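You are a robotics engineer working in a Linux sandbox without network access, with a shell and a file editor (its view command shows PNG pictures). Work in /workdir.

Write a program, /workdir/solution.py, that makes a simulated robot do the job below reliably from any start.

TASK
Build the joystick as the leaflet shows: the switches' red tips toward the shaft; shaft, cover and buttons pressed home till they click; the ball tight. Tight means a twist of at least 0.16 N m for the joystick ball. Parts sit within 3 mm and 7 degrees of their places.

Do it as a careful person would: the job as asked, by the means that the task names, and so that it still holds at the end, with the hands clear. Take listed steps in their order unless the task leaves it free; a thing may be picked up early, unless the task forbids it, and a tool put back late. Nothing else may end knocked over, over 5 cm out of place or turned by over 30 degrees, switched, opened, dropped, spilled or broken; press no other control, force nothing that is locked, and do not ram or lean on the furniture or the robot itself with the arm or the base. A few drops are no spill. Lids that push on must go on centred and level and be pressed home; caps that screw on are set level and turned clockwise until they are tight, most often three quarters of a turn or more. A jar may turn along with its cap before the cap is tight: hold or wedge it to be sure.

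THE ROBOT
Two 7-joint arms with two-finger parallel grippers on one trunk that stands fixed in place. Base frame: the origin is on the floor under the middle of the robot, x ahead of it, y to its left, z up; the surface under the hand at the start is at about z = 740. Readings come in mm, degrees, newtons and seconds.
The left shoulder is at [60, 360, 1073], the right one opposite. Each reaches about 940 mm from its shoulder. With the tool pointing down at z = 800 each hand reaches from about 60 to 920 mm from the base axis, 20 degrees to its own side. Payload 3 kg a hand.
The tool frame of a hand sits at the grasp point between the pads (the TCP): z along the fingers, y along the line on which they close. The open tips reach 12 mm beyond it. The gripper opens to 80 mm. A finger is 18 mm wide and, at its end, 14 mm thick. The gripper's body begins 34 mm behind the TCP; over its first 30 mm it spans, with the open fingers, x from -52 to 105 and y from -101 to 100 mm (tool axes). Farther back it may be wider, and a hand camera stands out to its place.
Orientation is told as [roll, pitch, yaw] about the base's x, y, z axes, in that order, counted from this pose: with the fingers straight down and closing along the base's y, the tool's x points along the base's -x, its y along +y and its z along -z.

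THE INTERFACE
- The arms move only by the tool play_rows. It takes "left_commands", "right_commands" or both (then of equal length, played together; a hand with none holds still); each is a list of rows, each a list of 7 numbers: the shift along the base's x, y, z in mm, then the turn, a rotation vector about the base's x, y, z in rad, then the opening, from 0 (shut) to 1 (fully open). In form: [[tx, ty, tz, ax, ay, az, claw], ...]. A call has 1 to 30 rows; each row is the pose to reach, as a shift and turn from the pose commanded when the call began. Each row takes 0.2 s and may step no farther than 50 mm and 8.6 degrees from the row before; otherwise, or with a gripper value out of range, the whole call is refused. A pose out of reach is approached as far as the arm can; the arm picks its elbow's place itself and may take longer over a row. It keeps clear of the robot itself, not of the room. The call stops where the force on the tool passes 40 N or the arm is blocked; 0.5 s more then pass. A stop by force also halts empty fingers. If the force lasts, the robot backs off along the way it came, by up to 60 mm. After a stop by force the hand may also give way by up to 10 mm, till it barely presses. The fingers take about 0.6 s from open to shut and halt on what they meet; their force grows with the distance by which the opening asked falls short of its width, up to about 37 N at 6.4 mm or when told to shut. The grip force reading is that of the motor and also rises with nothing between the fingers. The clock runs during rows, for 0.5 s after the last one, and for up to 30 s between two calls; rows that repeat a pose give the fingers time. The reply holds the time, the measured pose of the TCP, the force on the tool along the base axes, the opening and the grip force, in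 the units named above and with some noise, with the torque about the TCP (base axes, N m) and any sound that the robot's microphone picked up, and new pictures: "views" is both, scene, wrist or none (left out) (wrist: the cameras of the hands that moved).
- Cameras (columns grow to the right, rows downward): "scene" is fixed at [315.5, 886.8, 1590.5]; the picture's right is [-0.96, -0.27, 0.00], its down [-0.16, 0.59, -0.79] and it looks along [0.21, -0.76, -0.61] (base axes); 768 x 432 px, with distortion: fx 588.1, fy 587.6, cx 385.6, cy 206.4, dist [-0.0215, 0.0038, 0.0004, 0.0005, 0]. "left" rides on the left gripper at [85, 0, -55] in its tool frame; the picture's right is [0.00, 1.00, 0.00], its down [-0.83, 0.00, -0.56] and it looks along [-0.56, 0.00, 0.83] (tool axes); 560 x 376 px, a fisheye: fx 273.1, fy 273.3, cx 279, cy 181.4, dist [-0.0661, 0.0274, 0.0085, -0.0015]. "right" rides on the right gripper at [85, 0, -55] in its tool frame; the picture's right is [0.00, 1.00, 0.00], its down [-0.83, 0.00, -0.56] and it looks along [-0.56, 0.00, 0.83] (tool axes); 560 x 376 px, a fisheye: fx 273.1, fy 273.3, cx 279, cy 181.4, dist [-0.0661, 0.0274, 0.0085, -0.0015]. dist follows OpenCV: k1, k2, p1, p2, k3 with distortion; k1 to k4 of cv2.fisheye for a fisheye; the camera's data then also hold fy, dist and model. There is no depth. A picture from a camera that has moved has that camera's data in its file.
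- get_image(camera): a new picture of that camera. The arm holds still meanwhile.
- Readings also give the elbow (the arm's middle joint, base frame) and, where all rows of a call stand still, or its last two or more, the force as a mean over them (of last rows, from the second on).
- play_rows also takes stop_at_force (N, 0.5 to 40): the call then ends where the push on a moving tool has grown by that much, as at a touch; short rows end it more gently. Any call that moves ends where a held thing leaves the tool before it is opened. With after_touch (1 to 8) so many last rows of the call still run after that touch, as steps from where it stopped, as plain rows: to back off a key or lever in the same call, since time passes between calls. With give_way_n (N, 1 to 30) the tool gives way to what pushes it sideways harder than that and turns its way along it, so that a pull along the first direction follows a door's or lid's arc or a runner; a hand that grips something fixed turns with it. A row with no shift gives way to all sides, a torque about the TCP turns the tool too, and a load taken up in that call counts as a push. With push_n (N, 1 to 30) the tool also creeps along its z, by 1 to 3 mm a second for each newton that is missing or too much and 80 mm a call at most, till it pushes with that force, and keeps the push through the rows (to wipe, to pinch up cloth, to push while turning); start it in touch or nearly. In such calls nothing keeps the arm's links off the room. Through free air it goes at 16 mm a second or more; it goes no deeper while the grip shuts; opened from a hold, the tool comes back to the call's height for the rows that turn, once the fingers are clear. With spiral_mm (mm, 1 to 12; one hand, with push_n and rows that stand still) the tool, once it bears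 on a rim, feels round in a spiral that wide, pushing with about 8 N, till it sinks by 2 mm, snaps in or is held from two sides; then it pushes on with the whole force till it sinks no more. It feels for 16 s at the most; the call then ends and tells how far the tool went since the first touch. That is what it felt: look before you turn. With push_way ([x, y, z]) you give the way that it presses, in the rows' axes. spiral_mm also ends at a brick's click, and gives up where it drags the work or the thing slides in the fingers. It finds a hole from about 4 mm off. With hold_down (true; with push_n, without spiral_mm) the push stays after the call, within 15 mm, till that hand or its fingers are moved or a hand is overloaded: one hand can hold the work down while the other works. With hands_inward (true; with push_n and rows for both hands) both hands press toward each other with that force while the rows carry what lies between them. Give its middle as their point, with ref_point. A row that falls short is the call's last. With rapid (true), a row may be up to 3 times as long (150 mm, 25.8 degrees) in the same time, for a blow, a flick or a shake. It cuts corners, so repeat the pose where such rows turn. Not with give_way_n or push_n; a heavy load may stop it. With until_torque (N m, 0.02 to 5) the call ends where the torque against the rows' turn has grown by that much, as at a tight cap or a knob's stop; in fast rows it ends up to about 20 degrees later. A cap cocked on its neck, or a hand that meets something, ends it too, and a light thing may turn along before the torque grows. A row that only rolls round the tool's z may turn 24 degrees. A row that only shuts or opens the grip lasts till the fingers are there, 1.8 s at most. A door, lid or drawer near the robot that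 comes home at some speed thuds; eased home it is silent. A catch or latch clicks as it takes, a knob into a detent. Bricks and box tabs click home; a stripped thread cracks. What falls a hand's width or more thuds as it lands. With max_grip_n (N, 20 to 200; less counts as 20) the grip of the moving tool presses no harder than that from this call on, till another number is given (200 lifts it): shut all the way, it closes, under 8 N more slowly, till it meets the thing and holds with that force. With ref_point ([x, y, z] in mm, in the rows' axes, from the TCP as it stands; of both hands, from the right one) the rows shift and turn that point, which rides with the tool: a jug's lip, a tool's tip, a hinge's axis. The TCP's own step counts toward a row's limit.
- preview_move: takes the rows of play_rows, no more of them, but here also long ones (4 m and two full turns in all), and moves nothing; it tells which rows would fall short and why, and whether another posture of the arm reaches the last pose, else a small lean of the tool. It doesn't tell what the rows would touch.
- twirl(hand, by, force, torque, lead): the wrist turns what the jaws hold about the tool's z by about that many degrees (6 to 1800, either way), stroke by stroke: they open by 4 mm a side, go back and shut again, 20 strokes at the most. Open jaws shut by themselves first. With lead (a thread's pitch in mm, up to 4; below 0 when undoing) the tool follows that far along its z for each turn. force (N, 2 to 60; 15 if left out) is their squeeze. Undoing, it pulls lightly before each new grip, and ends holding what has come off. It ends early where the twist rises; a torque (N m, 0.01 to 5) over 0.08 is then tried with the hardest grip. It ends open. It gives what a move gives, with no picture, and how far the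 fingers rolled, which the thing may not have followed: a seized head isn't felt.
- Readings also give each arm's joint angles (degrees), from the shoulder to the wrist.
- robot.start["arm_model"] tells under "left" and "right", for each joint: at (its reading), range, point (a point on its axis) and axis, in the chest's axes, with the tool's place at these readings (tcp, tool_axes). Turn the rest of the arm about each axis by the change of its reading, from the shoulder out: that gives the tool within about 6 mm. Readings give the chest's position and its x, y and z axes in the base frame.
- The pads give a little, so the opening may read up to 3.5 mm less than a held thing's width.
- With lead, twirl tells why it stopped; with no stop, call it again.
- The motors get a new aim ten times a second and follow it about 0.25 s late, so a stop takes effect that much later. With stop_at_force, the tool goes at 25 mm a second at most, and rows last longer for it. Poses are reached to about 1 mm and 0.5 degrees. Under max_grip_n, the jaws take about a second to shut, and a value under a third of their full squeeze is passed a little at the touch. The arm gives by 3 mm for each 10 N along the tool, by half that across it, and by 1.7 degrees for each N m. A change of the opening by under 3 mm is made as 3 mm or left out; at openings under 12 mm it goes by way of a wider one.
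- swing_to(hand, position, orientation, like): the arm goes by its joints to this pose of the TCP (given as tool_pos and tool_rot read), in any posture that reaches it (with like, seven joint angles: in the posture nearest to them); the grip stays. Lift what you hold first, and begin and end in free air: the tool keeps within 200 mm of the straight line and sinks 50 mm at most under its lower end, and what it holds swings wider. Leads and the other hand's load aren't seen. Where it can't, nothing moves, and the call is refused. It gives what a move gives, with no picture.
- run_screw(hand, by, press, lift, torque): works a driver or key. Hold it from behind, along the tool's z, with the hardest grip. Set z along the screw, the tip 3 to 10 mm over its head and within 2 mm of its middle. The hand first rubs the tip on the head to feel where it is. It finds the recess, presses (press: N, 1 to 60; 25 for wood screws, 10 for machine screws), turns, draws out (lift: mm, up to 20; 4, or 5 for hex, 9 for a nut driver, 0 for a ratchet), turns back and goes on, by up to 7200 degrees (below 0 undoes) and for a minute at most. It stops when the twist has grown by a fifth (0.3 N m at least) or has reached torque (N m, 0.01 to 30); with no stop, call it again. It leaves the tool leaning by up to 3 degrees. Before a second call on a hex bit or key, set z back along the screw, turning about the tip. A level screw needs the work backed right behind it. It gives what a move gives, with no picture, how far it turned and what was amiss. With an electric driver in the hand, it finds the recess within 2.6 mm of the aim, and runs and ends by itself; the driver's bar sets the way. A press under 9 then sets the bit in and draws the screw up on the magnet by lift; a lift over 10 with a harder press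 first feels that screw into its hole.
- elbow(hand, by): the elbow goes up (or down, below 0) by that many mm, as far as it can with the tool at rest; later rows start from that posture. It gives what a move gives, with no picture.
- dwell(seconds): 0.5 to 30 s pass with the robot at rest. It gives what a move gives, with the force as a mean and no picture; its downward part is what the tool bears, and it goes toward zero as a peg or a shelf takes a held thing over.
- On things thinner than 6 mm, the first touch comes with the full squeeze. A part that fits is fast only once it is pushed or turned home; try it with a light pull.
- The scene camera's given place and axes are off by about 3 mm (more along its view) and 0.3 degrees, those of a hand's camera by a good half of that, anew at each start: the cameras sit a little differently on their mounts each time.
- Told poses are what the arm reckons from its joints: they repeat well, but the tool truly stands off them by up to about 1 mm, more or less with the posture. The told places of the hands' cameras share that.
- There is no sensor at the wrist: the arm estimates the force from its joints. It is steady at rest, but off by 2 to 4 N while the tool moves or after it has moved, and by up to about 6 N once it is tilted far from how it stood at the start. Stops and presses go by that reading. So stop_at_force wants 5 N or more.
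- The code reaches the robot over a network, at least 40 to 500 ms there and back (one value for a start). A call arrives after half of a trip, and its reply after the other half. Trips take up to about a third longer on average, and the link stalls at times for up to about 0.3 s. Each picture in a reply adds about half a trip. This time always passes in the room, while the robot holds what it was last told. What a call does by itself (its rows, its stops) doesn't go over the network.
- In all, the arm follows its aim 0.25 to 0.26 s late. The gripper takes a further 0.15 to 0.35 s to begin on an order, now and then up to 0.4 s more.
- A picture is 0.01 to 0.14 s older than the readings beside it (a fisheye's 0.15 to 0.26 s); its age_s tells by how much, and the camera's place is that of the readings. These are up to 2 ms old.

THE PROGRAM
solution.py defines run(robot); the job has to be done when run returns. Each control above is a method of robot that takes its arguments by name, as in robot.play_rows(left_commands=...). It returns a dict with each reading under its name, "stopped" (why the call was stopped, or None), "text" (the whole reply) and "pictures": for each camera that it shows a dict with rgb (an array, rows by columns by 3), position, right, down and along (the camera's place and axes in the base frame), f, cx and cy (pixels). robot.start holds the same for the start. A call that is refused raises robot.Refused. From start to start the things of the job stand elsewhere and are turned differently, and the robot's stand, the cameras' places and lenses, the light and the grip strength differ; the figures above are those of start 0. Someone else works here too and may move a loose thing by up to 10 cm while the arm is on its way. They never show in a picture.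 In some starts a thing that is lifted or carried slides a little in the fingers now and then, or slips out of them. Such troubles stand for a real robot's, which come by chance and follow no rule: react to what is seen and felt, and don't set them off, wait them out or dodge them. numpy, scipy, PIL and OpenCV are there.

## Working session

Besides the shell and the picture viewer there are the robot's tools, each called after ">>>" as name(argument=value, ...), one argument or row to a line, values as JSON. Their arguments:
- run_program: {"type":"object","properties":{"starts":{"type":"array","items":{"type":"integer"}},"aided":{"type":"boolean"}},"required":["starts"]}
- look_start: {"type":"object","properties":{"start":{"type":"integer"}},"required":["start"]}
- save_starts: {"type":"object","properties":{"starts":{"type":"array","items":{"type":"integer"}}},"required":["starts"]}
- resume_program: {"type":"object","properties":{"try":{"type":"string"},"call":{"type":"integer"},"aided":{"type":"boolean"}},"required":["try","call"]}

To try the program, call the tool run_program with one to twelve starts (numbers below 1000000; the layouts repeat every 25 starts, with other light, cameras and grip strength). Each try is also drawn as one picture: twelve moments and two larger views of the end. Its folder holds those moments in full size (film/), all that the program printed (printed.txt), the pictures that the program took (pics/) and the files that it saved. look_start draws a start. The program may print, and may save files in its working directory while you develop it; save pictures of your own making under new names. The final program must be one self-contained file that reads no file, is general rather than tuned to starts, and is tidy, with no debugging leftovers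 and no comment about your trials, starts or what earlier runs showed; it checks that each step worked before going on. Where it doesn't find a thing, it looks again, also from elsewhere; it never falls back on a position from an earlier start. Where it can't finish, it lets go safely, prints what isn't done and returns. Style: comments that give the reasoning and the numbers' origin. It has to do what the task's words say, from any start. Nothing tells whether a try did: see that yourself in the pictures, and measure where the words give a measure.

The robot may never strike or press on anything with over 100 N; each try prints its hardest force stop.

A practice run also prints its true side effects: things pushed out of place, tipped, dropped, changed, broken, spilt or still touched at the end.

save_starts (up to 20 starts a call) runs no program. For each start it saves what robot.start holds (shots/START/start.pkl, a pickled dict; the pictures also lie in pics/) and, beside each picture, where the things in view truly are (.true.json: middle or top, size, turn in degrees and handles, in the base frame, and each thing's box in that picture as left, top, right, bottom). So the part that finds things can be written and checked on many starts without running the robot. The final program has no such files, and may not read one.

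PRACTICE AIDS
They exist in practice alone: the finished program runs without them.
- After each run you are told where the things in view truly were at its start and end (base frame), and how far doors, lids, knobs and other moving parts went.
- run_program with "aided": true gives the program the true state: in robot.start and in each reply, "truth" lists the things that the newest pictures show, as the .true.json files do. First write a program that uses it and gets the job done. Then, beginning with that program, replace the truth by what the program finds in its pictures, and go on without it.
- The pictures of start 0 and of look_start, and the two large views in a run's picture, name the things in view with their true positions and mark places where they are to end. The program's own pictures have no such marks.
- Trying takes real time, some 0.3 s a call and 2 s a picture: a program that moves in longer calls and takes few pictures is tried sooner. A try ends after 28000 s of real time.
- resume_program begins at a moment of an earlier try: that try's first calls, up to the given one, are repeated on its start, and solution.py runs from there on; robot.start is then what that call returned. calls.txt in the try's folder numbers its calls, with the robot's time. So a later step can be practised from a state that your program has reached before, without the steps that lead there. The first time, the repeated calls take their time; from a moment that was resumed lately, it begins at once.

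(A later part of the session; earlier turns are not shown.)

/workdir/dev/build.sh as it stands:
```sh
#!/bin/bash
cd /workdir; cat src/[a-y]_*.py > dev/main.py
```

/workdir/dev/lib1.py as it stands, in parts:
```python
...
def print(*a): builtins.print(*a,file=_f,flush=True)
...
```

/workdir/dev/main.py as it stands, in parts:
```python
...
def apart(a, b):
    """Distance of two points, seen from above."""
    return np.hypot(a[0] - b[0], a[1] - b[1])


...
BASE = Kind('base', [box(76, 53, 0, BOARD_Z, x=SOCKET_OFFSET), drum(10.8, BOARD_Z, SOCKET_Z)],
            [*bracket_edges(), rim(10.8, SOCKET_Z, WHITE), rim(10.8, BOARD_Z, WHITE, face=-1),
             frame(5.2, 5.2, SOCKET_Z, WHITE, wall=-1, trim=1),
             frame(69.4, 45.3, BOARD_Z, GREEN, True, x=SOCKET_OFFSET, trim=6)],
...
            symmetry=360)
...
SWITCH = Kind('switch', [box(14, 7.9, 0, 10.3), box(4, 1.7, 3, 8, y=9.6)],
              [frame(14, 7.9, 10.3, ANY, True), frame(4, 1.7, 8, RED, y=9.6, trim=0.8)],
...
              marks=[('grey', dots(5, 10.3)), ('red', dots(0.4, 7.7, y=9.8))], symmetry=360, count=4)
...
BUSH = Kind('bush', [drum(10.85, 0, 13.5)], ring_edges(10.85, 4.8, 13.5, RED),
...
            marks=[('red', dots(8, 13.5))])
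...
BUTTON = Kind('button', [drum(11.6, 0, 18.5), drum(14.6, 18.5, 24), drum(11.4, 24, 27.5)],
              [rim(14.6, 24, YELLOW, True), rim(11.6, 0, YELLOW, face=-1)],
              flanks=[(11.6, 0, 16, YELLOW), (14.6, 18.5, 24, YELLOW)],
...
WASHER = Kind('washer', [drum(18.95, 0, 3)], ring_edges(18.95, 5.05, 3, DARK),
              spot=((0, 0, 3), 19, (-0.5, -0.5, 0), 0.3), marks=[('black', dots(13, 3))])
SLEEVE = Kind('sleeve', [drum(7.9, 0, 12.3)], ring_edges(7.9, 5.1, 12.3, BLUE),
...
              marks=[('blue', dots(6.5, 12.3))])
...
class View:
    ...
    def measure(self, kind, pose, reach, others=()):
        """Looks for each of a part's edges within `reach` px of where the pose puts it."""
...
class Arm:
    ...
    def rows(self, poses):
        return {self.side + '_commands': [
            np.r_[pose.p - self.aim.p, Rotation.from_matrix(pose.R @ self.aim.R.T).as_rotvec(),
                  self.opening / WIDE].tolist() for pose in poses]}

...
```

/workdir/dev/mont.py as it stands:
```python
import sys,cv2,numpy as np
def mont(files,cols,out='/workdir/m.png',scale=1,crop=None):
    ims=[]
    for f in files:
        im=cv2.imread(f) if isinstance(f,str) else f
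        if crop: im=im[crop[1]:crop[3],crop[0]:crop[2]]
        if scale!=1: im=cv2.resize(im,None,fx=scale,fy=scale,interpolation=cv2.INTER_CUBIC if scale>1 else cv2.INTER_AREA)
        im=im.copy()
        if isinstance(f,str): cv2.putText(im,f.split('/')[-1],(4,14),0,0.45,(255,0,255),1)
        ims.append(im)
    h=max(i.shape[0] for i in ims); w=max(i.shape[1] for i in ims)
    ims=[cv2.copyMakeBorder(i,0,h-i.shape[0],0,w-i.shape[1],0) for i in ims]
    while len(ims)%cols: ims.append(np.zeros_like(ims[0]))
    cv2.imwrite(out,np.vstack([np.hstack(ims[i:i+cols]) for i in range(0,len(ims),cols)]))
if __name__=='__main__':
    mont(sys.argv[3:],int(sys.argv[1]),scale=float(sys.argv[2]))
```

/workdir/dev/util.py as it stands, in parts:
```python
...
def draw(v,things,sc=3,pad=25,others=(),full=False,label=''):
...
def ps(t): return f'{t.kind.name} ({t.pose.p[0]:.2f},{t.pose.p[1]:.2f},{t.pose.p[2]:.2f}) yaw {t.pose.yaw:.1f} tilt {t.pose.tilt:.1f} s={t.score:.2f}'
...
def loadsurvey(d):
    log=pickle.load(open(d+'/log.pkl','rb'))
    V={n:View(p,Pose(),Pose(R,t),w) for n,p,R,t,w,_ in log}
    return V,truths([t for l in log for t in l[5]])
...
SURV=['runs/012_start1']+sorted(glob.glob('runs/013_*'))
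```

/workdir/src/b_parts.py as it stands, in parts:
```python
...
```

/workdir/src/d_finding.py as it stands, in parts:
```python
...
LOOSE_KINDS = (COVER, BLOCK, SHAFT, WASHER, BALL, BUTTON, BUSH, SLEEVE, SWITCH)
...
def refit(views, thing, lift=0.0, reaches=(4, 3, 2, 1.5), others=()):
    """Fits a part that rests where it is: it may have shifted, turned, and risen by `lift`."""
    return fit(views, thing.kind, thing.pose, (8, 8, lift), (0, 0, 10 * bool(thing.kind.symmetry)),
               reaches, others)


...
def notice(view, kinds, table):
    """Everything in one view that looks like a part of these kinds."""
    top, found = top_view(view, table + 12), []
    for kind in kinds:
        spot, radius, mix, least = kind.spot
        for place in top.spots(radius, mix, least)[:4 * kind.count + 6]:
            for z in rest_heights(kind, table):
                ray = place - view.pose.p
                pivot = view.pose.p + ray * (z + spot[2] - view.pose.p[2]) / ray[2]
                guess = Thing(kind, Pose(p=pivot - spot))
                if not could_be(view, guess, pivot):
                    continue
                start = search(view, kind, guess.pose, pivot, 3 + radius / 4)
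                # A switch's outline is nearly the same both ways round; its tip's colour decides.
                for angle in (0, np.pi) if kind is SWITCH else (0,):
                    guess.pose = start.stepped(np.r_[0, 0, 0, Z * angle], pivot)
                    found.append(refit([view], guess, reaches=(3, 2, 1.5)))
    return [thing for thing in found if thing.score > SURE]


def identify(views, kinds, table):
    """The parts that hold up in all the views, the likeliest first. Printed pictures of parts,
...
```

```bash
cd /workdir; sed -i 's/for place in top.spots(radius, mix, least)\[:4 \* kind.count + 6\]:/for place in top.spots(radius, mix, least):/' src/d_finding.py; dev/build.sh; cat > dev/t5.py <<'E'
from util import *
import cProfile,pstats
d='runs/013_start20'; out=pickle.load(open('dev/surv.pkl','rb')); V,T=loadsurvey(d); m,bp,F=out[d]; vs=[v for n,v in V.items() if n[0] in 'st']
for v in vs: v.pose=v.told@m
pr=cProfile.Profile(); pr.enable(); F=identify(vs,LOOSE_KINDS,740); pr.disable(); pstats.Stats(pr).sort_stats('cumtime').print_stats(14)
for f in F: print(ps(f))
for t in T:
    if t.kind in(BALL,): print([round(refit([v],t).score,2) for v in vs],refit(vs,t).score)
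mont([draw(v,F,1,full=True) for v in (vs[0],vs[1],vs[6])],3)
E
python3 dev/t5.py | grep -v "^$" | cut -c1-150
```

```text
         7701642 function calls (7695594 primitive calls) in 33.262 seconds
   Ordered by: cumulative time
   List reduced from 224 to 14 due to restriction <14>
   ncalls  tottime  percall  cumtime  percall filename:lineno(function)
        1    0.000    0.000   33.262   33.262 /workdir/dev/main.py:617(identify)
 6194/146    0.005    0.000   32.694    0.224 {built-in method builtins.sorted}
       56    0.004    0.000   32.694    0.584 /workdir/dev/main.py:621(<genexpr>)
        7    0.026    0.004   32.690    4.670 /workdir/dev/main.py:597(notice)
      561    2.807    0.005   25.871    0.046 /workdir/dev/main.py:510(search)
   501808   10.399    0.000   10.399    0.000 {method 'reduce' of 'numpy.ufunc' objects}
    19724    0.537    0.000    8.989    0.000 /workdir/dev/main.py:395(outline)
    19625    1.538    0.000    7.622    0.000 /workdir/dev/main.py:431(edge_strength)
    19724    1.272    0.000    5.795    0.000 /workdir/dev/main.py:220(outline)
      624    0.004    0.000    5.039    0.008 /workdir/dev/main.py:580(refit)
      624    0.077    0.000    5.035    0.008 /workdir/dev/main.py:453(fit)
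     2160    0.344    0.000    3.878    0.002 /workdir/dev/main.py:404(measure)
    70948    1.674    0.000    3.716    0.000 /workdir/dev/main.py:85(hides)
switch (526.37,-17.63,740.00) yaw 69.9 tilt 0.0 s=0.90
shaft (680.64,-298.52,751.00) yaw 0.0 tilt 0.0 s=0.81
switch (629.66,-329.63,740.00) yaw 86.5 tilt 0.0 s=0.80
switch (536.52,-377.35,740.00) yaw 128.2 tilt 0.0 s=0.79
cover (573.20,133.25,740.00) yaw -111.4 tilt 0.0 s=0.75
switch (570.63,-322.97,740.00) yaw -12.6 tilt 0.0 s=0.74
sleeve (523.62,-213.11,740.00) yaw 0.0 tilt 0.0 s=0.66
bush (477.59,-22.48,740.00) yaw 0.0 tilt 0.0 s=0.66
washer (682.35,-361.56,751.00) yaw 0.0 tilt 0.0 s=0.65
block (680.31,-298.51,740.00) yaw -88.4 tilt 0.0 s=0.64
button (561.00,-156.39,740.00) yaw 0.0 tilt 0.0 s=0.50
button (515.35,-81.23,740.00) yaw 0.0 tilt 0.0 s=0.47
[np.float64(0.25), np.float64(0.29), 0.0, np.float64(0.24), np.float64(0.28), np.float64(0.23), np.float64(0.35)] 0.27444444444444444
```

View /workdir/m.png

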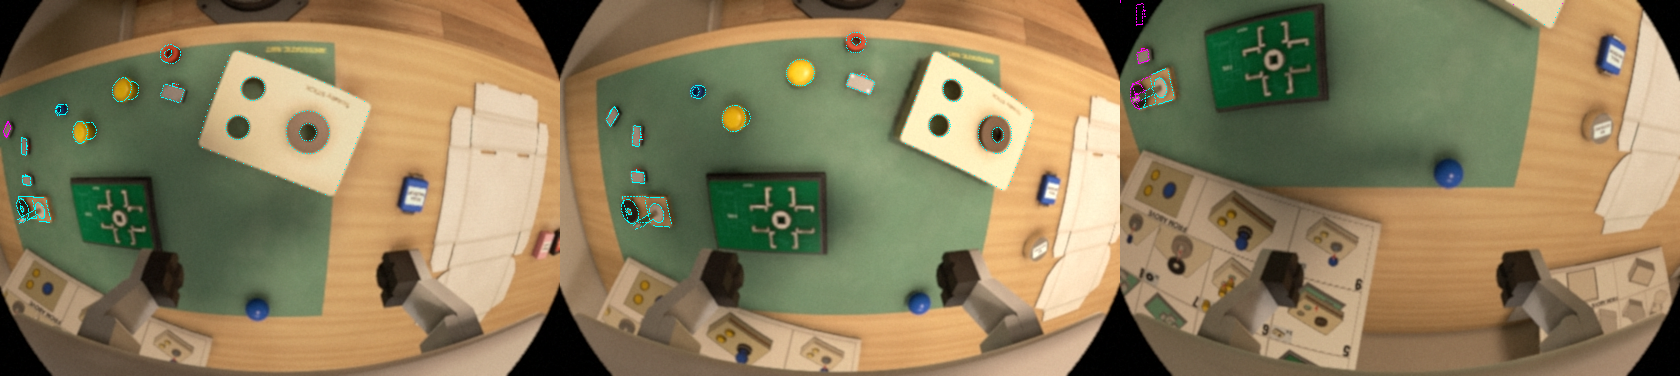

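```bash
cd /workdir; cat > dev/t5.py <<'E'
from util import *
import main
out=pickle.load(open('dev/surv.pkl','rb'))
for gamma in (1,1.5,2.2):
  print('gamma',gamma); rows={}
  for d in SURV:
    V,T=loadsurvey(d); m,bp,F=out[d]
    for v in V.values(): v.pose=v.told@m
    def g(v):
        import copy; w=copy.copy(v); w.rgb=(128*(v.rgb/128)**gamma).astype(np.float32); return w
    for t in T:
        if t.kind in (BALL,BUSH,SLEEVE,BUTTON,WASHER,SWITCH,BASE):
            v=g(min([v for n,v in V.items() if (n[0]=='c')==(t.kind is BASE)],key=lambda v:apart(v.pose.p,t.middle)))
            t3=refit([v],t); e=v.measure(t.kind,t3.pose,2); ok=e.clear>0
            rows.setdefault(t.kind.name,[]).append((np.median(e.miss[ok]) if ok.any() else 0,np.mean(abs(e.miss[ok]-np.median(e.miss[ok]))),e.clear.mean()))
  for k,r in rows.items(): r=np.array(r); print(f'  {k:7} bias {r[:,0].mean():.2f} sd {r[:,0].std():.2f} scatter {r[:,1].mean():.2f} clear {r[:,2].mean():.2f} min {r[:,2].min():.2f}')
E
python3 dev/t5.py
```

```text
gamma 1
  switch  bias -0.02 sd 0.14 scatter 0.19 clear 0.98 min 0.92
  bush    bias -0.07 sd 0.09 scatter nan clear nan min nan
  washer  bias -0.19 sd 0.08 scatter 0.26 clear 1.00 min 0.97
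  sleeve  bias 0.04 sd 0.12 scatter 0.31 clear 0.93 min 0.79
  button  bias 0.04 sd 0.16 scatter 0.24 clear 0.82 min 0.40
  ball    bias -0.35 sd 0.11 scatter 0.29 clear 0.84 min 0.50
  base    bias -0.09 sd 0.06 scatter 0.46 clear 0.96 min 0.88
gamma 1.5
  switch  bias -0.11 sd 0.12 scatter 0.20 clear 0.99 min 0.90
  bush    bias -0.12 sd 0.08 scatter nan clear nan min nan
  washer  bias -0.09 sd 0.07 scatter 0.24 clear 1.00 min 0.98
  sleeve  bias 0.04 sd 0.07 scatter 0.22 clear 0.94 min 0.86
  button  bias -0.11 sd 0.12 scatter 0.19 clear 0.89 min 0.62
  ball    bias -0.30 sd 0.10 scatter 0.20 clear 0.90 min 0.65
  base    bias -0.21 sd 0.05 scatter 0.47 clear 0.95 min 0.91
gamma 2.2
  switch  bias -0.21 sd 0.12 scatter 0.22 clear 0.98 min 0.83
  bush    bias -0.30 sd 0.17 scatter nan clear nan min nan
  washer  bias 0.06 sd 0.06 scatter 0.25 clear 1.00 min 0.98
  sleeve  bias 0.02 sd 0.08 scatter 0.22 clear 0.97 min 0.90
  button  bias -0.25 sd 0.13 scatter 0.24 clear 0.88 min 0.43
  ball    bias -0.18 sd 0.09 scatter 0.16 clear 0.96 min 0.88
  base    bias -0.32 sd 0.04 scatter 0.46 clear 0.91 min 0.89
numpy/_core/fromnumeric.py:3860: RuntimeWarning: Mean of empty slice.
  return _methods._mean(a, axis=axis, dtype=dtype,
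numpy/_core/_methods.py:144: RuntimeWarning: invalid value encountered in scalar divide
  ret = ret.dtype.type(ret / rcount)
/workdir/dev/t5.py:15: RuntimeWarning: Mean of empty slice.
  rows.setdefault(t.kind.name,[]).append((np.median(e.miss[ok]) if ok.any() else 0,np.mean(abs(e.miss[ok]-np.median(e.miss[ok]))),e.clear.mean()))
```

```bash
cd /workdir && ls -la . src dev && cat dev/build.sh && cat src/a_geometry.py src/b_parts.py
```

```text
.:
total 1512
drwxr-xr-x  8 agent agent   4096 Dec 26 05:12 .
drwxr-xr-x 22 root  root    4096 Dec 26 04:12 ..
drwxr-xr-x  2 agent agent   4096 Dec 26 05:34 dev
-rw-r--r--  1 agent agent    600 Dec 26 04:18 lay.py
-rw-r--r--  1 agent agent 898450 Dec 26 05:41 m.png
-rw-r--r--  1 agent agent 576814 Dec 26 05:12 m2.png
drwxr-xr-x  2 agent agent   4096 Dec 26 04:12 pics
drwxr-xr-x 23 agent agent   4096 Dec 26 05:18 runs
drwxr-xr-x 27 agent agent   4096 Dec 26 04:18 shots
-rw-r--r--  1 agent agent  30555 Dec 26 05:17 solution.py
drwxr-xr-x  2 agent agent   4096 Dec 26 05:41 src
drwxr-xr-x  3 agent agent   4096 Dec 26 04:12 start0

dev:
total 164
drwxr-xr-x 2 agent agent  4096 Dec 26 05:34 .
drwxr-xr-x 8 agent agent  4096 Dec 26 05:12 ..
-rwxr-xr-x 1 agent agent    58 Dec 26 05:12 build.sh
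-rw-r--r-- 1 agent agent   539 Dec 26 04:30 cal0.pkl
-rw-r--r-- 1 agent agent  1698 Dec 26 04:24 cam.py
-rw-r--r-- 1 agent agent  2183 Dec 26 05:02 col.py
-rw-r--r-- 1 agent agent  2595 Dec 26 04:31 lib0.py
-rw-r--r-- 1 agent agent  2555 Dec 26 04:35 lib1.py
-rw-r--r-- 1 agent agent 35814 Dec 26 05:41 main.py
-rw-r--r-- 1 agent agent  4452 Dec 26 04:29 meas.py
-rw-r--r-- 1 agent agent  2780 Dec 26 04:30 meas2.py
-rw-r--r-- 1 agent agent  1575 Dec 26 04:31 meas3.py
-rw-r--r-- 1 agent agent   870 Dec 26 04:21 mont.py
-rw-r--r-- 1 agent agent   238 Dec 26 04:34 show.py
-rw-r--r-- 1 agent agent  1503 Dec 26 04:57 stats.py
-rw-r--r-- 1 agent agent 33181 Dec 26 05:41 surv.pkl
-rw-r--r-- 1 agent agent   623 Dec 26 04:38 t1.py
-rw-r--r-- 1 agent agent   917 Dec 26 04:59 t2.py
-rw-r--r-- 1 agent agent  1197 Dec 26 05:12 t3.py
-rw-r--r-- 1 agent agent  1361 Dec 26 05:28 t4.py
-rw-r--r-- 1 agent agent   953 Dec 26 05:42 t5.py
-rw-r--r-- 1 agent agent  2333 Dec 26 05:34 t6.py
-rw-r--r-- 1 agent agent   930 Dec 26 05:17 tail_survey.py
-rw-r--r-- 1 agent agent  2009 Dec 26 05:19 util.py

src:
total 52
drwxr-xr-x 2 agent agent  4096 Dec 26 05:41 .
drwxr-xr-x 8 agent agent  4096 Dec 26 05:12 ..
-rw-r--r-- 1 agent agent  4610 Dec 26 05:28 a_geometry.py
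-rw-r--r-- 1 agent agent 10664 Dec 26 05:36 b_parts.py
-rw-r--r-- 1 agent agent 12235 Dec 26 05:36 c_vision.py
-rw-r--r-- 1 agent agent  3138 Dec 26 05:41 d_finding.py
-rw-r--r-- 1 agent agent  5167 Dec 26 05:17 e_arm.py
#!/bin/bash
cd /workdir; cat src/[a-y]_*.py > dev/main.py
"""Builds the joystick kit in the order of its leaflet.

The right hand does the assembly; the left one only fetches what the right cannot reach.
Every part is found in the hand cameras by fitting its edges, is measured again once it is
in the fingers, and is checked in its seat. Lengths are in mm, angles in degrees.
"""
from collections import namedtuple
from dataclasses import dataclass, field

import cv2
import numpy as np
from scipy import ndimage
from scipy.spatial.transform import Rotation

# ------------------------------------------------------------------------------ geometry

X, Y, Z = np.eye(3)


def unit(v):
    return v / (np.linalg.norm(v, axis=-1, keepdims=True) + 1e-12)


def wrap(angle, period=360):
    return (angle + period / 2) % period - period / 2


def turn(axis, angle):
    return Rotation.from_rotvec(np.radians(angle) * np.asarray(axis, float)).as_matrix()


def bearing(v):
    return np.degrees(np.arctan2(v[1], v[0]))


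def apart(a, b):
    """Distance of two points, seen from above."""
    return np.hypot(a[0] - b[0], a[1] - b[1])


class Pose:
    """A rotation R and a position p. `a @ b` chains poses, `a @ points` maps points."""

    def __init__(self, R=np.eye(3), p=(0, 0, 0)):
        self.R, self.p = R, np.array(p, float)

    def __matmul__(self, other):
        if isinstance(other, Pose):
            return Pose(self.R @ other.R, self.R @ other.p + self.p)
        return np.asarray(other, float) @ self.R.T + self.p

    def __add__(self, shift):
        return Pose(self.R, self.p + shift)

    @property
    def inverse(self):
        return Pose(self.R.T, -self.p @ self.R)

    @property
    def yaw(self):
        return bearing(self.R[:, 0])

    @property
    def tilt(self):
        return np.degrees(np.arccos(np.clip(self.R[2, 2], -1, 1)))

    def stepped(self, step, about):
        """This pose shifted by step[:3] and turned by the rotation vector step[3:]."""
        Q = Rotation.from_rotvec(step[3:]).as_matrix()
        return Pose(Q @ self.R, Q @ (self.p - about) + about + step[:3])


def upright(x=0, y=0, z=0, yaw=0):
    return Pose(turn(Z, yaw), (x, y, z))


@dataclass
class Solid:
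    """A box or a cylinder along z: half its size in x and y, and its span in z."""
    half: tuple
    span: tuple
    at: tuple = (0, 0)
    round: bool = False

    def hides(self, start, eye, grow=0.0):
        """Which of the lines of sight from `start` to `eye` pass through the solid."""
        o = start - (*self.at, sum(self.span) / 2)
        d = unit(eye - start) + 1e-9
        half = np.array([*self.half, (self.span[1] - self.span[0]) / 2]) + grow
        near, far = -o / d - half / abs(d), -o / d + half / abs(d)
        if self.round:
            a = d[:, 0] ** 2 + d[:, 1] ** 2
            middle = -(o[:, 0] * d[:, 0] + o[:, 1] * d[:, 1]) / a
            chord = middle ** 2 - (o[:, 0] ** 2 + o[:, 1] ** 2 - half[0] ** 2) / a
            chord = np.sign(chord) * np.sqrt(abs(chord))
            near[:, 0], far[:, 0] = middle - chord, middle + chord
        return far.min(1) > np.maximum(near.max(1), 0) + 0.5

    def skin(self, pitch):
        """Points on the surface, about `pitch` apart."""
        def spread(lo, hi):
            return np.linspace(lo, hi, int(np.ceil((hi - lo) / pitch)) + 1)
        x, y, z = np.meshgrid(spread(-self.half[0], self.half[0]),
                              spread(-self.half[1], self.half[1]), spread(*self.span))
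        outer = np.ones(x.shape, bool)
        outer[1:-1, 1:-1, 1:-1] = False
        x, y, z = x[outer], y[outer], z[outer]
        if self.round:
            squeeze = np.maximum(abs(x), abs(y)) / (np.hypot(x, y) + 1e-9)
            x, y = x * squeeze, y * squeeze
        return np.c_[x + self.at[0], y + self.at[1], z]


def box(half_x, half_y, z0, z1, x=0, y=0):
    return Solid((half_x, half_y), (z0, z1), (x, y))


def drum(r, z0, z1, x=0, y=0):
    return Solid((r, r), (z0, z1), (x, y), True)


def hand_solids(opening):
    """The gripper in its tool frame, from the data sheet and from the other hand's camera:
    finger tips, finger links, body, the drive behind it, the camera and the wrist."""
    fingers = [box(half_x, depth / 2, z0, z1, y=side * (opening + depth) / 2)
               for side in (-1, 1)
               for half_x, depth, z0, z1 in ((9.5, 14, -6, 12), (11, 21, -16, -6),
                                             (11, 27, -35, -16))]
    return fingers + [box(23, 103, -60, -34), box(32, 103, -130, -60),
                      box(14, 20, -82, -44, x=-41), box(22, 16, -85, -42, x=92),
                      drum(50, -260, -130)]


# --------------------------------------------------------------------------- the kit's parts
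# Sizes were measured on the kit with the hand cameras. A part's frame has its origin in the
# middle of its underside, and z up as it sits in the finished joystick.

# Colour mixes (R, G, B) that are high on a part and low on the mat and on the wooden top.
ANY = (0, 0, 0)  # no colour of its own: any change counts as an edge
WHITE, GREEN, DARK = (1, 0, 0), (0, 1, 0), (-0.6, -0.6, 0)
RED, YELLOW, BLUE = (0.8, -1, 0), (0.4, 0.4, -1.2), (-0.5, -0.7, 0.7)

# Ranges of log(R/G), log(B/G) and log(G), each less that of the mat in the same picture, so that
# neither the light nor a camera's colour cast counts.
COLOURS = {
    'mat': ((-0.13, 0.13), (-0.12, 0.13), (-9, 9)),
    'wood': ((0.13, 0.6), (-0.3, -0.03), (-9, 9)),
    'board': ((-9, -0.22), (-9, 0), (-9, 9)),
    'grey': ((0.12, 0.4), (0.04, 0.3), (-1.3, 9)),
    'cream': ((0.03, 0.4), (-0.05, 0.3), (-0.6, 9)),
    'black': ((0.1, 0.55), (-0.1, 0.35), (-9, -0.1)),
    'red': ((0.48, 9), (-0.5, 0.4), (-9, 9)),
    'yellow': ((0, 0.7), (-9, -0.24), (-9, 9)),
    'blue': ((-9, 0.3), (0.33, 9), (-9, 9)),
}


def edge_rows(points, along, face_a, face_b, tone, crease):
    """Edge samples: place, direction, the normals of the two faces that meet there, the colour
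    inside the outline, and whether the edge also shows where both faces are in view."""
    columns = (points, along, face_a, face_b, tone, [crease])
    return np.hstack([np.broadcast_to(c, (len(points), np.shape(c)[-1])) for c in columns])


def line(a, b, face_a, face_b, tone=ANY, crease=False, trim=1.5):
    a, b = np.array(a, float), np.array(b, float)
    length = np.linalg.norm(b - a)
    t = np.linspace(trim, length - trim, int(np.clip(length / 2, 3, 16)))
    return edge_rows(a + t[:, None] * unit(b - a), unit(b - a), face_a, face_b, tone, crease)


def frame(half_x, half_y, z, tone=ANY, crease=False, x=0, y=0, face=1, trim=1.5, wall=1):
    """The four edges of a box's top (face 1) or bottom (-1), or of a square hole (wall -1)."""
    middle = np.array([x, y, z])
    return np.vstack([line(middle + s * out * a - along * b, middle + s * out * a + along * b,
                           wall * s * out, face * Z, tone, crease, trim)
                      for out, along, a, b in ((X, Y, half_x, half_y), (Y, X, half_y, half_x))
                      for s in (-1, 1)])


def rim(r, z, tone=ANY, crease=False, x=0, y=0, face=1, wall=1):
    """The edge of a cylinder's top (face 1) or bottom (-1), or of a bore (wall -1)."""
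    a = np.linspace(0, 2 * np.pi, int(np.clip(3 * r, 16, 48)), endpoint=False)
    out = np.c_[np.cos(a), np.sin(a), 0 * a]
    return edge_rows(out * r + (x, y, z), np.cross(Z, out), wall * out, face * Z, tone, crease)


def dots(r, z, x=0, y=0):
    """Points in a circle on a level face, at which its colour is checked."""
    a = np.radians(np.arange(0, 360, 30))
    return np.c_[x + r * np.cos(a), y + r * np.sin(a), np.full(12, z + 0.5)]


def ring_edges(r, bore, height, tone):
    return [edges for z, face in ((height, 1), (0, -1))
            for edges in (rim(r, z, tone, face=face), rim(bore, z, ANY, True, face=face, wall=-1))]


@dataclass(eq=False)
class Kind:
    """What a part looks like and how much room it takes."""
    name: str
    solids: list
    edges: list
    # The patch of one colour by which the part is noticed: its place and radius, the mix of
    # logarithms of R, G and B in which it stands out, and half of how much it usually does.
    spot: tuple
    marks: list  # (colour, points on the part that have it)
    flanks: list = field(default_factory=list)  # (radius, z0, z1, tone) of its round sides
    sphere: tuple = None  # (radius, z of the middle, tone)
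    symmetry: float = 0  # it looks the same after this turn about z; 0: after any turn
    count: int = 1

    def __post_init__(self):
        self.edges = np.vstack(self.edges) if self.edges else np.zeros((0, 16))
        self.skin = np.vstack([solid.skin(3) for solid in self.solids])
        self.middle = (self.skin.min(0) + self.skin.max(0)) / 2
        self.radius = np.linalg.norm(self.skin[:, :2] - self.middle[:2], axis=1).max()

    def outline(self, eye):
        """The edges that show from `eye`, in the part's frame: place, direction, outward
        direction and tone."""
        sight = unit(eye - self.edges[:, :3])
        a, b = self.edges[:, 6:9], self.edges[:, 9:12]
        a_seen, b_seen = (np.sum(n * sight, 1) > 0.05 for n in (a, b))
        crease = a_seen & b_seen
        rows = np.c_[self.edges[:, :6], a + b, self.edges[:, 12:15] * ~crease[:, None]]
        rows = [rows[(a_seen ^ b_seen) | (crease & (self.edges[:, 15] > 0))]]
        level = np.hypot(eye[0], eye[1])
        for r, z0, z1, tone in self.flanks:
            if level > r + 0.3 * abs(eye[2]):
                for side in (-1, 1):
                    out = turn(Z, bearing(eye) + side * np.degrees(np.arccos(r / level))) @ X
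                    rows.append([[*(out * r + Z * z), *Z, *out, *tone]
                                 for z in np.linspace(z0 + 1, z1 - 1, int(min(12, (z1 - z0) / 2)))])
        if self.sphere:
            r, z, tone = self.sphere
            w, sink = unit(eye - Z * z), r / np.linalg.norm(eye - Z * z)
            u = unit(np.cross(w, (0.6, 0.8, 0.01)))
            a = np.linspace(0, 2 * np.pi, 48, endpoint=False)[:, None]
            across = u * np.cos(a) + np.cross(w, u) * np.sin(a)
            out = across * np.sqrt(1 - sink ** 2) + w * sink
            rows.append(np.c_[out * r + Z * z, np.cross(w, across), out, np.tile(tone, (48, 1))])
            rows = np.vstack(rows)
        else:
            rows = np.vstack(rows)
            start = rows[:, :3] + 0.3 * rows[:, 6:9] * (1, 1, 0) + 0.3 * unit(eye - rows[:, :3])
            rows = rows[~np.any([s.hides(start, eye, -0.3) for s in self.solids], 0)]
        return rows[:, :3], rows[:, 3:6], rows[:, 6:9], rows[:, 9:12]


# The base's frame is under its socket, with x toward the buttons' end.
BOARD_Z, BRACKET_Z, SOCKET_Z, SOCKET_OFFSET = 15.0, 18.6, 20.8, 25.0
POCKET_R = 27.15  # from the socket to the middle of a switch's pocket


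def bracket_edges():
    """The side walls of the four pockets: white on the green board."""
    rows = []
    for quarter in range(4):
        for side in (-1, 1):
            Q = turn(Z, 90 * quarter) @ np.diag([1, side, 1])
            for z, face in ((BRACKET_Z, Z), (BOARD_Z, -Z)):
                for a, b, out in (((18.9, 14.25), (35.4, 14.25), -Y), ((19.5, 16.6), (37.7, 16.6), Y),
                                  ((37.7, 10.5), (37.7, 16.6), X)):
                    rows.append(line(Q @ (*a, z), Q @ (*b, z), Q @ out, face, WHITE, trim=1))
    return rows


BASE = Kind('base', [box(76, 53, 0, BOARD_Z, x=SOCKET_OFFSET), drum(10.8, BOARD_Z, SOCKET_Z)],
            [*bracket_edges(), rim(10.8, SOCKET_Z, WHITE), rim(10.8, BOARD_Z, WHITE, face=-1),
             frame(5.2, 5.2, SOCKET_Z, WHITE, wall=-1, trim=1),
             frame(69.4, 45.3, BOARD_Z, GREEN, True, x=SOCKET_OFFSET, trim=6)],
            spot=((54, 0, BOARD_Z), 44, (-1, 1, 0), 0.3), marks=[('board', dots(20, BOARD_Z, 65))],
            symmetry=360)
# The red tip is on the switch's +y side.
SWITCH = Kind('switch', [box(14, 7.9, 0, 10.3), box(4, 1.7, 3, 8, y=9.6)],
              [frame(14, 7.9, 10.3, ANY, True), frame(4, 1.7, 8, RED, y=9.6, trim=0.8)],
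              spot=((0, 0, 10.3), 9, (0, -1, 1), 0.07),
              marks=[('grey', dots(5, 10.3)), ('red', dots(0.4, 7.7, y=9.8))], symmetry=360, count=4)
# From below: square foot, flange, rod, thread. The flange's underside is the origin.
SHAFT = Kind('shaft', [box(5, 5, -6.5, 0), drum(14, 0, 3.3), drum(4.5, 3.3, 49), drum(3, 49, 58)],
             [rim(14, 3.3, ANY, True)],
             flanks=[(4.5, 16, 48, ANY), (3, 51, 58, ANY)],
             spot=((0, 0, 3.3), 13, (0, -1, 1), 0.08), marks=[('grey', dots(10, 3.3))])
BUSH = Kind('bush', [drum(10.85, 0, 13.5)], ring_edges(10.85, 4.8, 13.5, RED),
            flanks=[(10.85, 0, 13.5, RED)], spot=((0, 0, 11), 11, (1, -1, 0), 0.3),
            marks=[('red', dots(8, 13.5))])
# The cover's frame is under its collar, with x toward the buttons' holes.
COVER_Z, COLLAR_Z, HOLES = 36.3, 47.0, ((66, 21), (66, -21))
COVER = Kind('cover', [box(76.2, 53.2, 0, COVER_Z, x=SOCKET_OFFSET), drum(20.8, COVER_Z, COLLAR_Z)],
             [frame(76.2, 53.2, COVER_Z, ANY, True, x=SOCKET_OFFSET, trim=8),
              rim(20.8, COLLAR_Z, DARK), rim(20.8, COVER_Z, DARK, face=-1),
              rim(8.2, COLLAR_Z, ANY, True, wall=-1),
              *[rim(12, COVER_Z, ANY, True, x, y, wall=-1) for x, y in HOLES]],
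             spot=((0, 0, 44), 21, (-0.5, -0.5, 0), 0.3),
             marks=[('cream', dots(36, COVER_Z)), ('cream', dots(20, COVER_Z, 66, 21))], symmetry=360)
BUTTON = Kind('button', [drum(11.6, 0, 18.5), drum(14.6, 18.5, 24), drum(11.4, 24, 27.5)],
              [rim(14.6, 24, YELLOW, True), rim(11.6, 0, YELLOW, face=-1)],
              flanks=[(11.6, 0, 16, YELLOW), (14.6, 18.5, 24, YELLOW)],
              spot=((0, 0, 22), 15, (0, 1, -1), 0.2), marks=[('yellow', dots(8, 27.5))], count=2)
WASHER = Kind('washer', [drum(18.95, 0, 3)], ring_edges(18.95, 5.05, 3, DARK),
              spot=((0, 0, 3), 19, (-0.5, -0.5, 0), 0.3), marks=[('black', dots(13, 3))])
SLEEVE = Kind('sleeve', [drum(7.9, 0, 12.3)], ring_edges(7.9, 5.1, 12.3, BLUE),
              flanks=[(7.9, 0, 12.3, BLUE)], spot=((0, 0, 10), 8, (-1, 0, 1), 0.25),
              marks=[('blue', dots(6.5, 12.3))])
BALL = Kind('ball', [drum(17.5, 0, 26), drum(13, 26, 33)], [], sphere=(17.4, 15.5, BLUE),
            spot=((0, 0, 15.5), 18, (-1, 0, 1), 0.4), marks=[('blue', dots(9, 33))])
# The wooden block holds the shaft in a pedestal at its origin and the washer on a ridge.
BLOCK_Z, RIDGE_X = 11.0, 63.0
BLOCK = Kind('block', [box(22, 22, 0, BLOCK_Z), box(32, 21, 0, 3, x=53),
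                       box(9, 20, 3, BLOCK_Z, x=RIDGE_X)],
             [frame(22, 22, BLOCK_Z, ANY, True, trim=5),
              *[line((25, 21 * s, 3), (84, 21 * s, 3), s * Y, Z, ANY, True) for s in (-1, 1)],
              line((84, -21, 3), (84, 21, 3), X, Z, ANY, True)],
             spot=((RIDGE_X, 0, BLOCK_Z + 3), 19, (-0.5, -0.5, 0), 0.3),
             marks=[('wood', dots(18.5, BLOCK_Z)), ('black', dots(13, BLOCK_Z + 3, RIDGE_X))],
             symmetry=360)


@dataclass(eq=False)
class Thing:
    kind: Kind
    pose: Pose
    score: float = 1.0  # the share of its edges that the pictures bear out
    seated: bool = False

    @property
    def middle(self):
        return self.pose @ self.kind.middle
```

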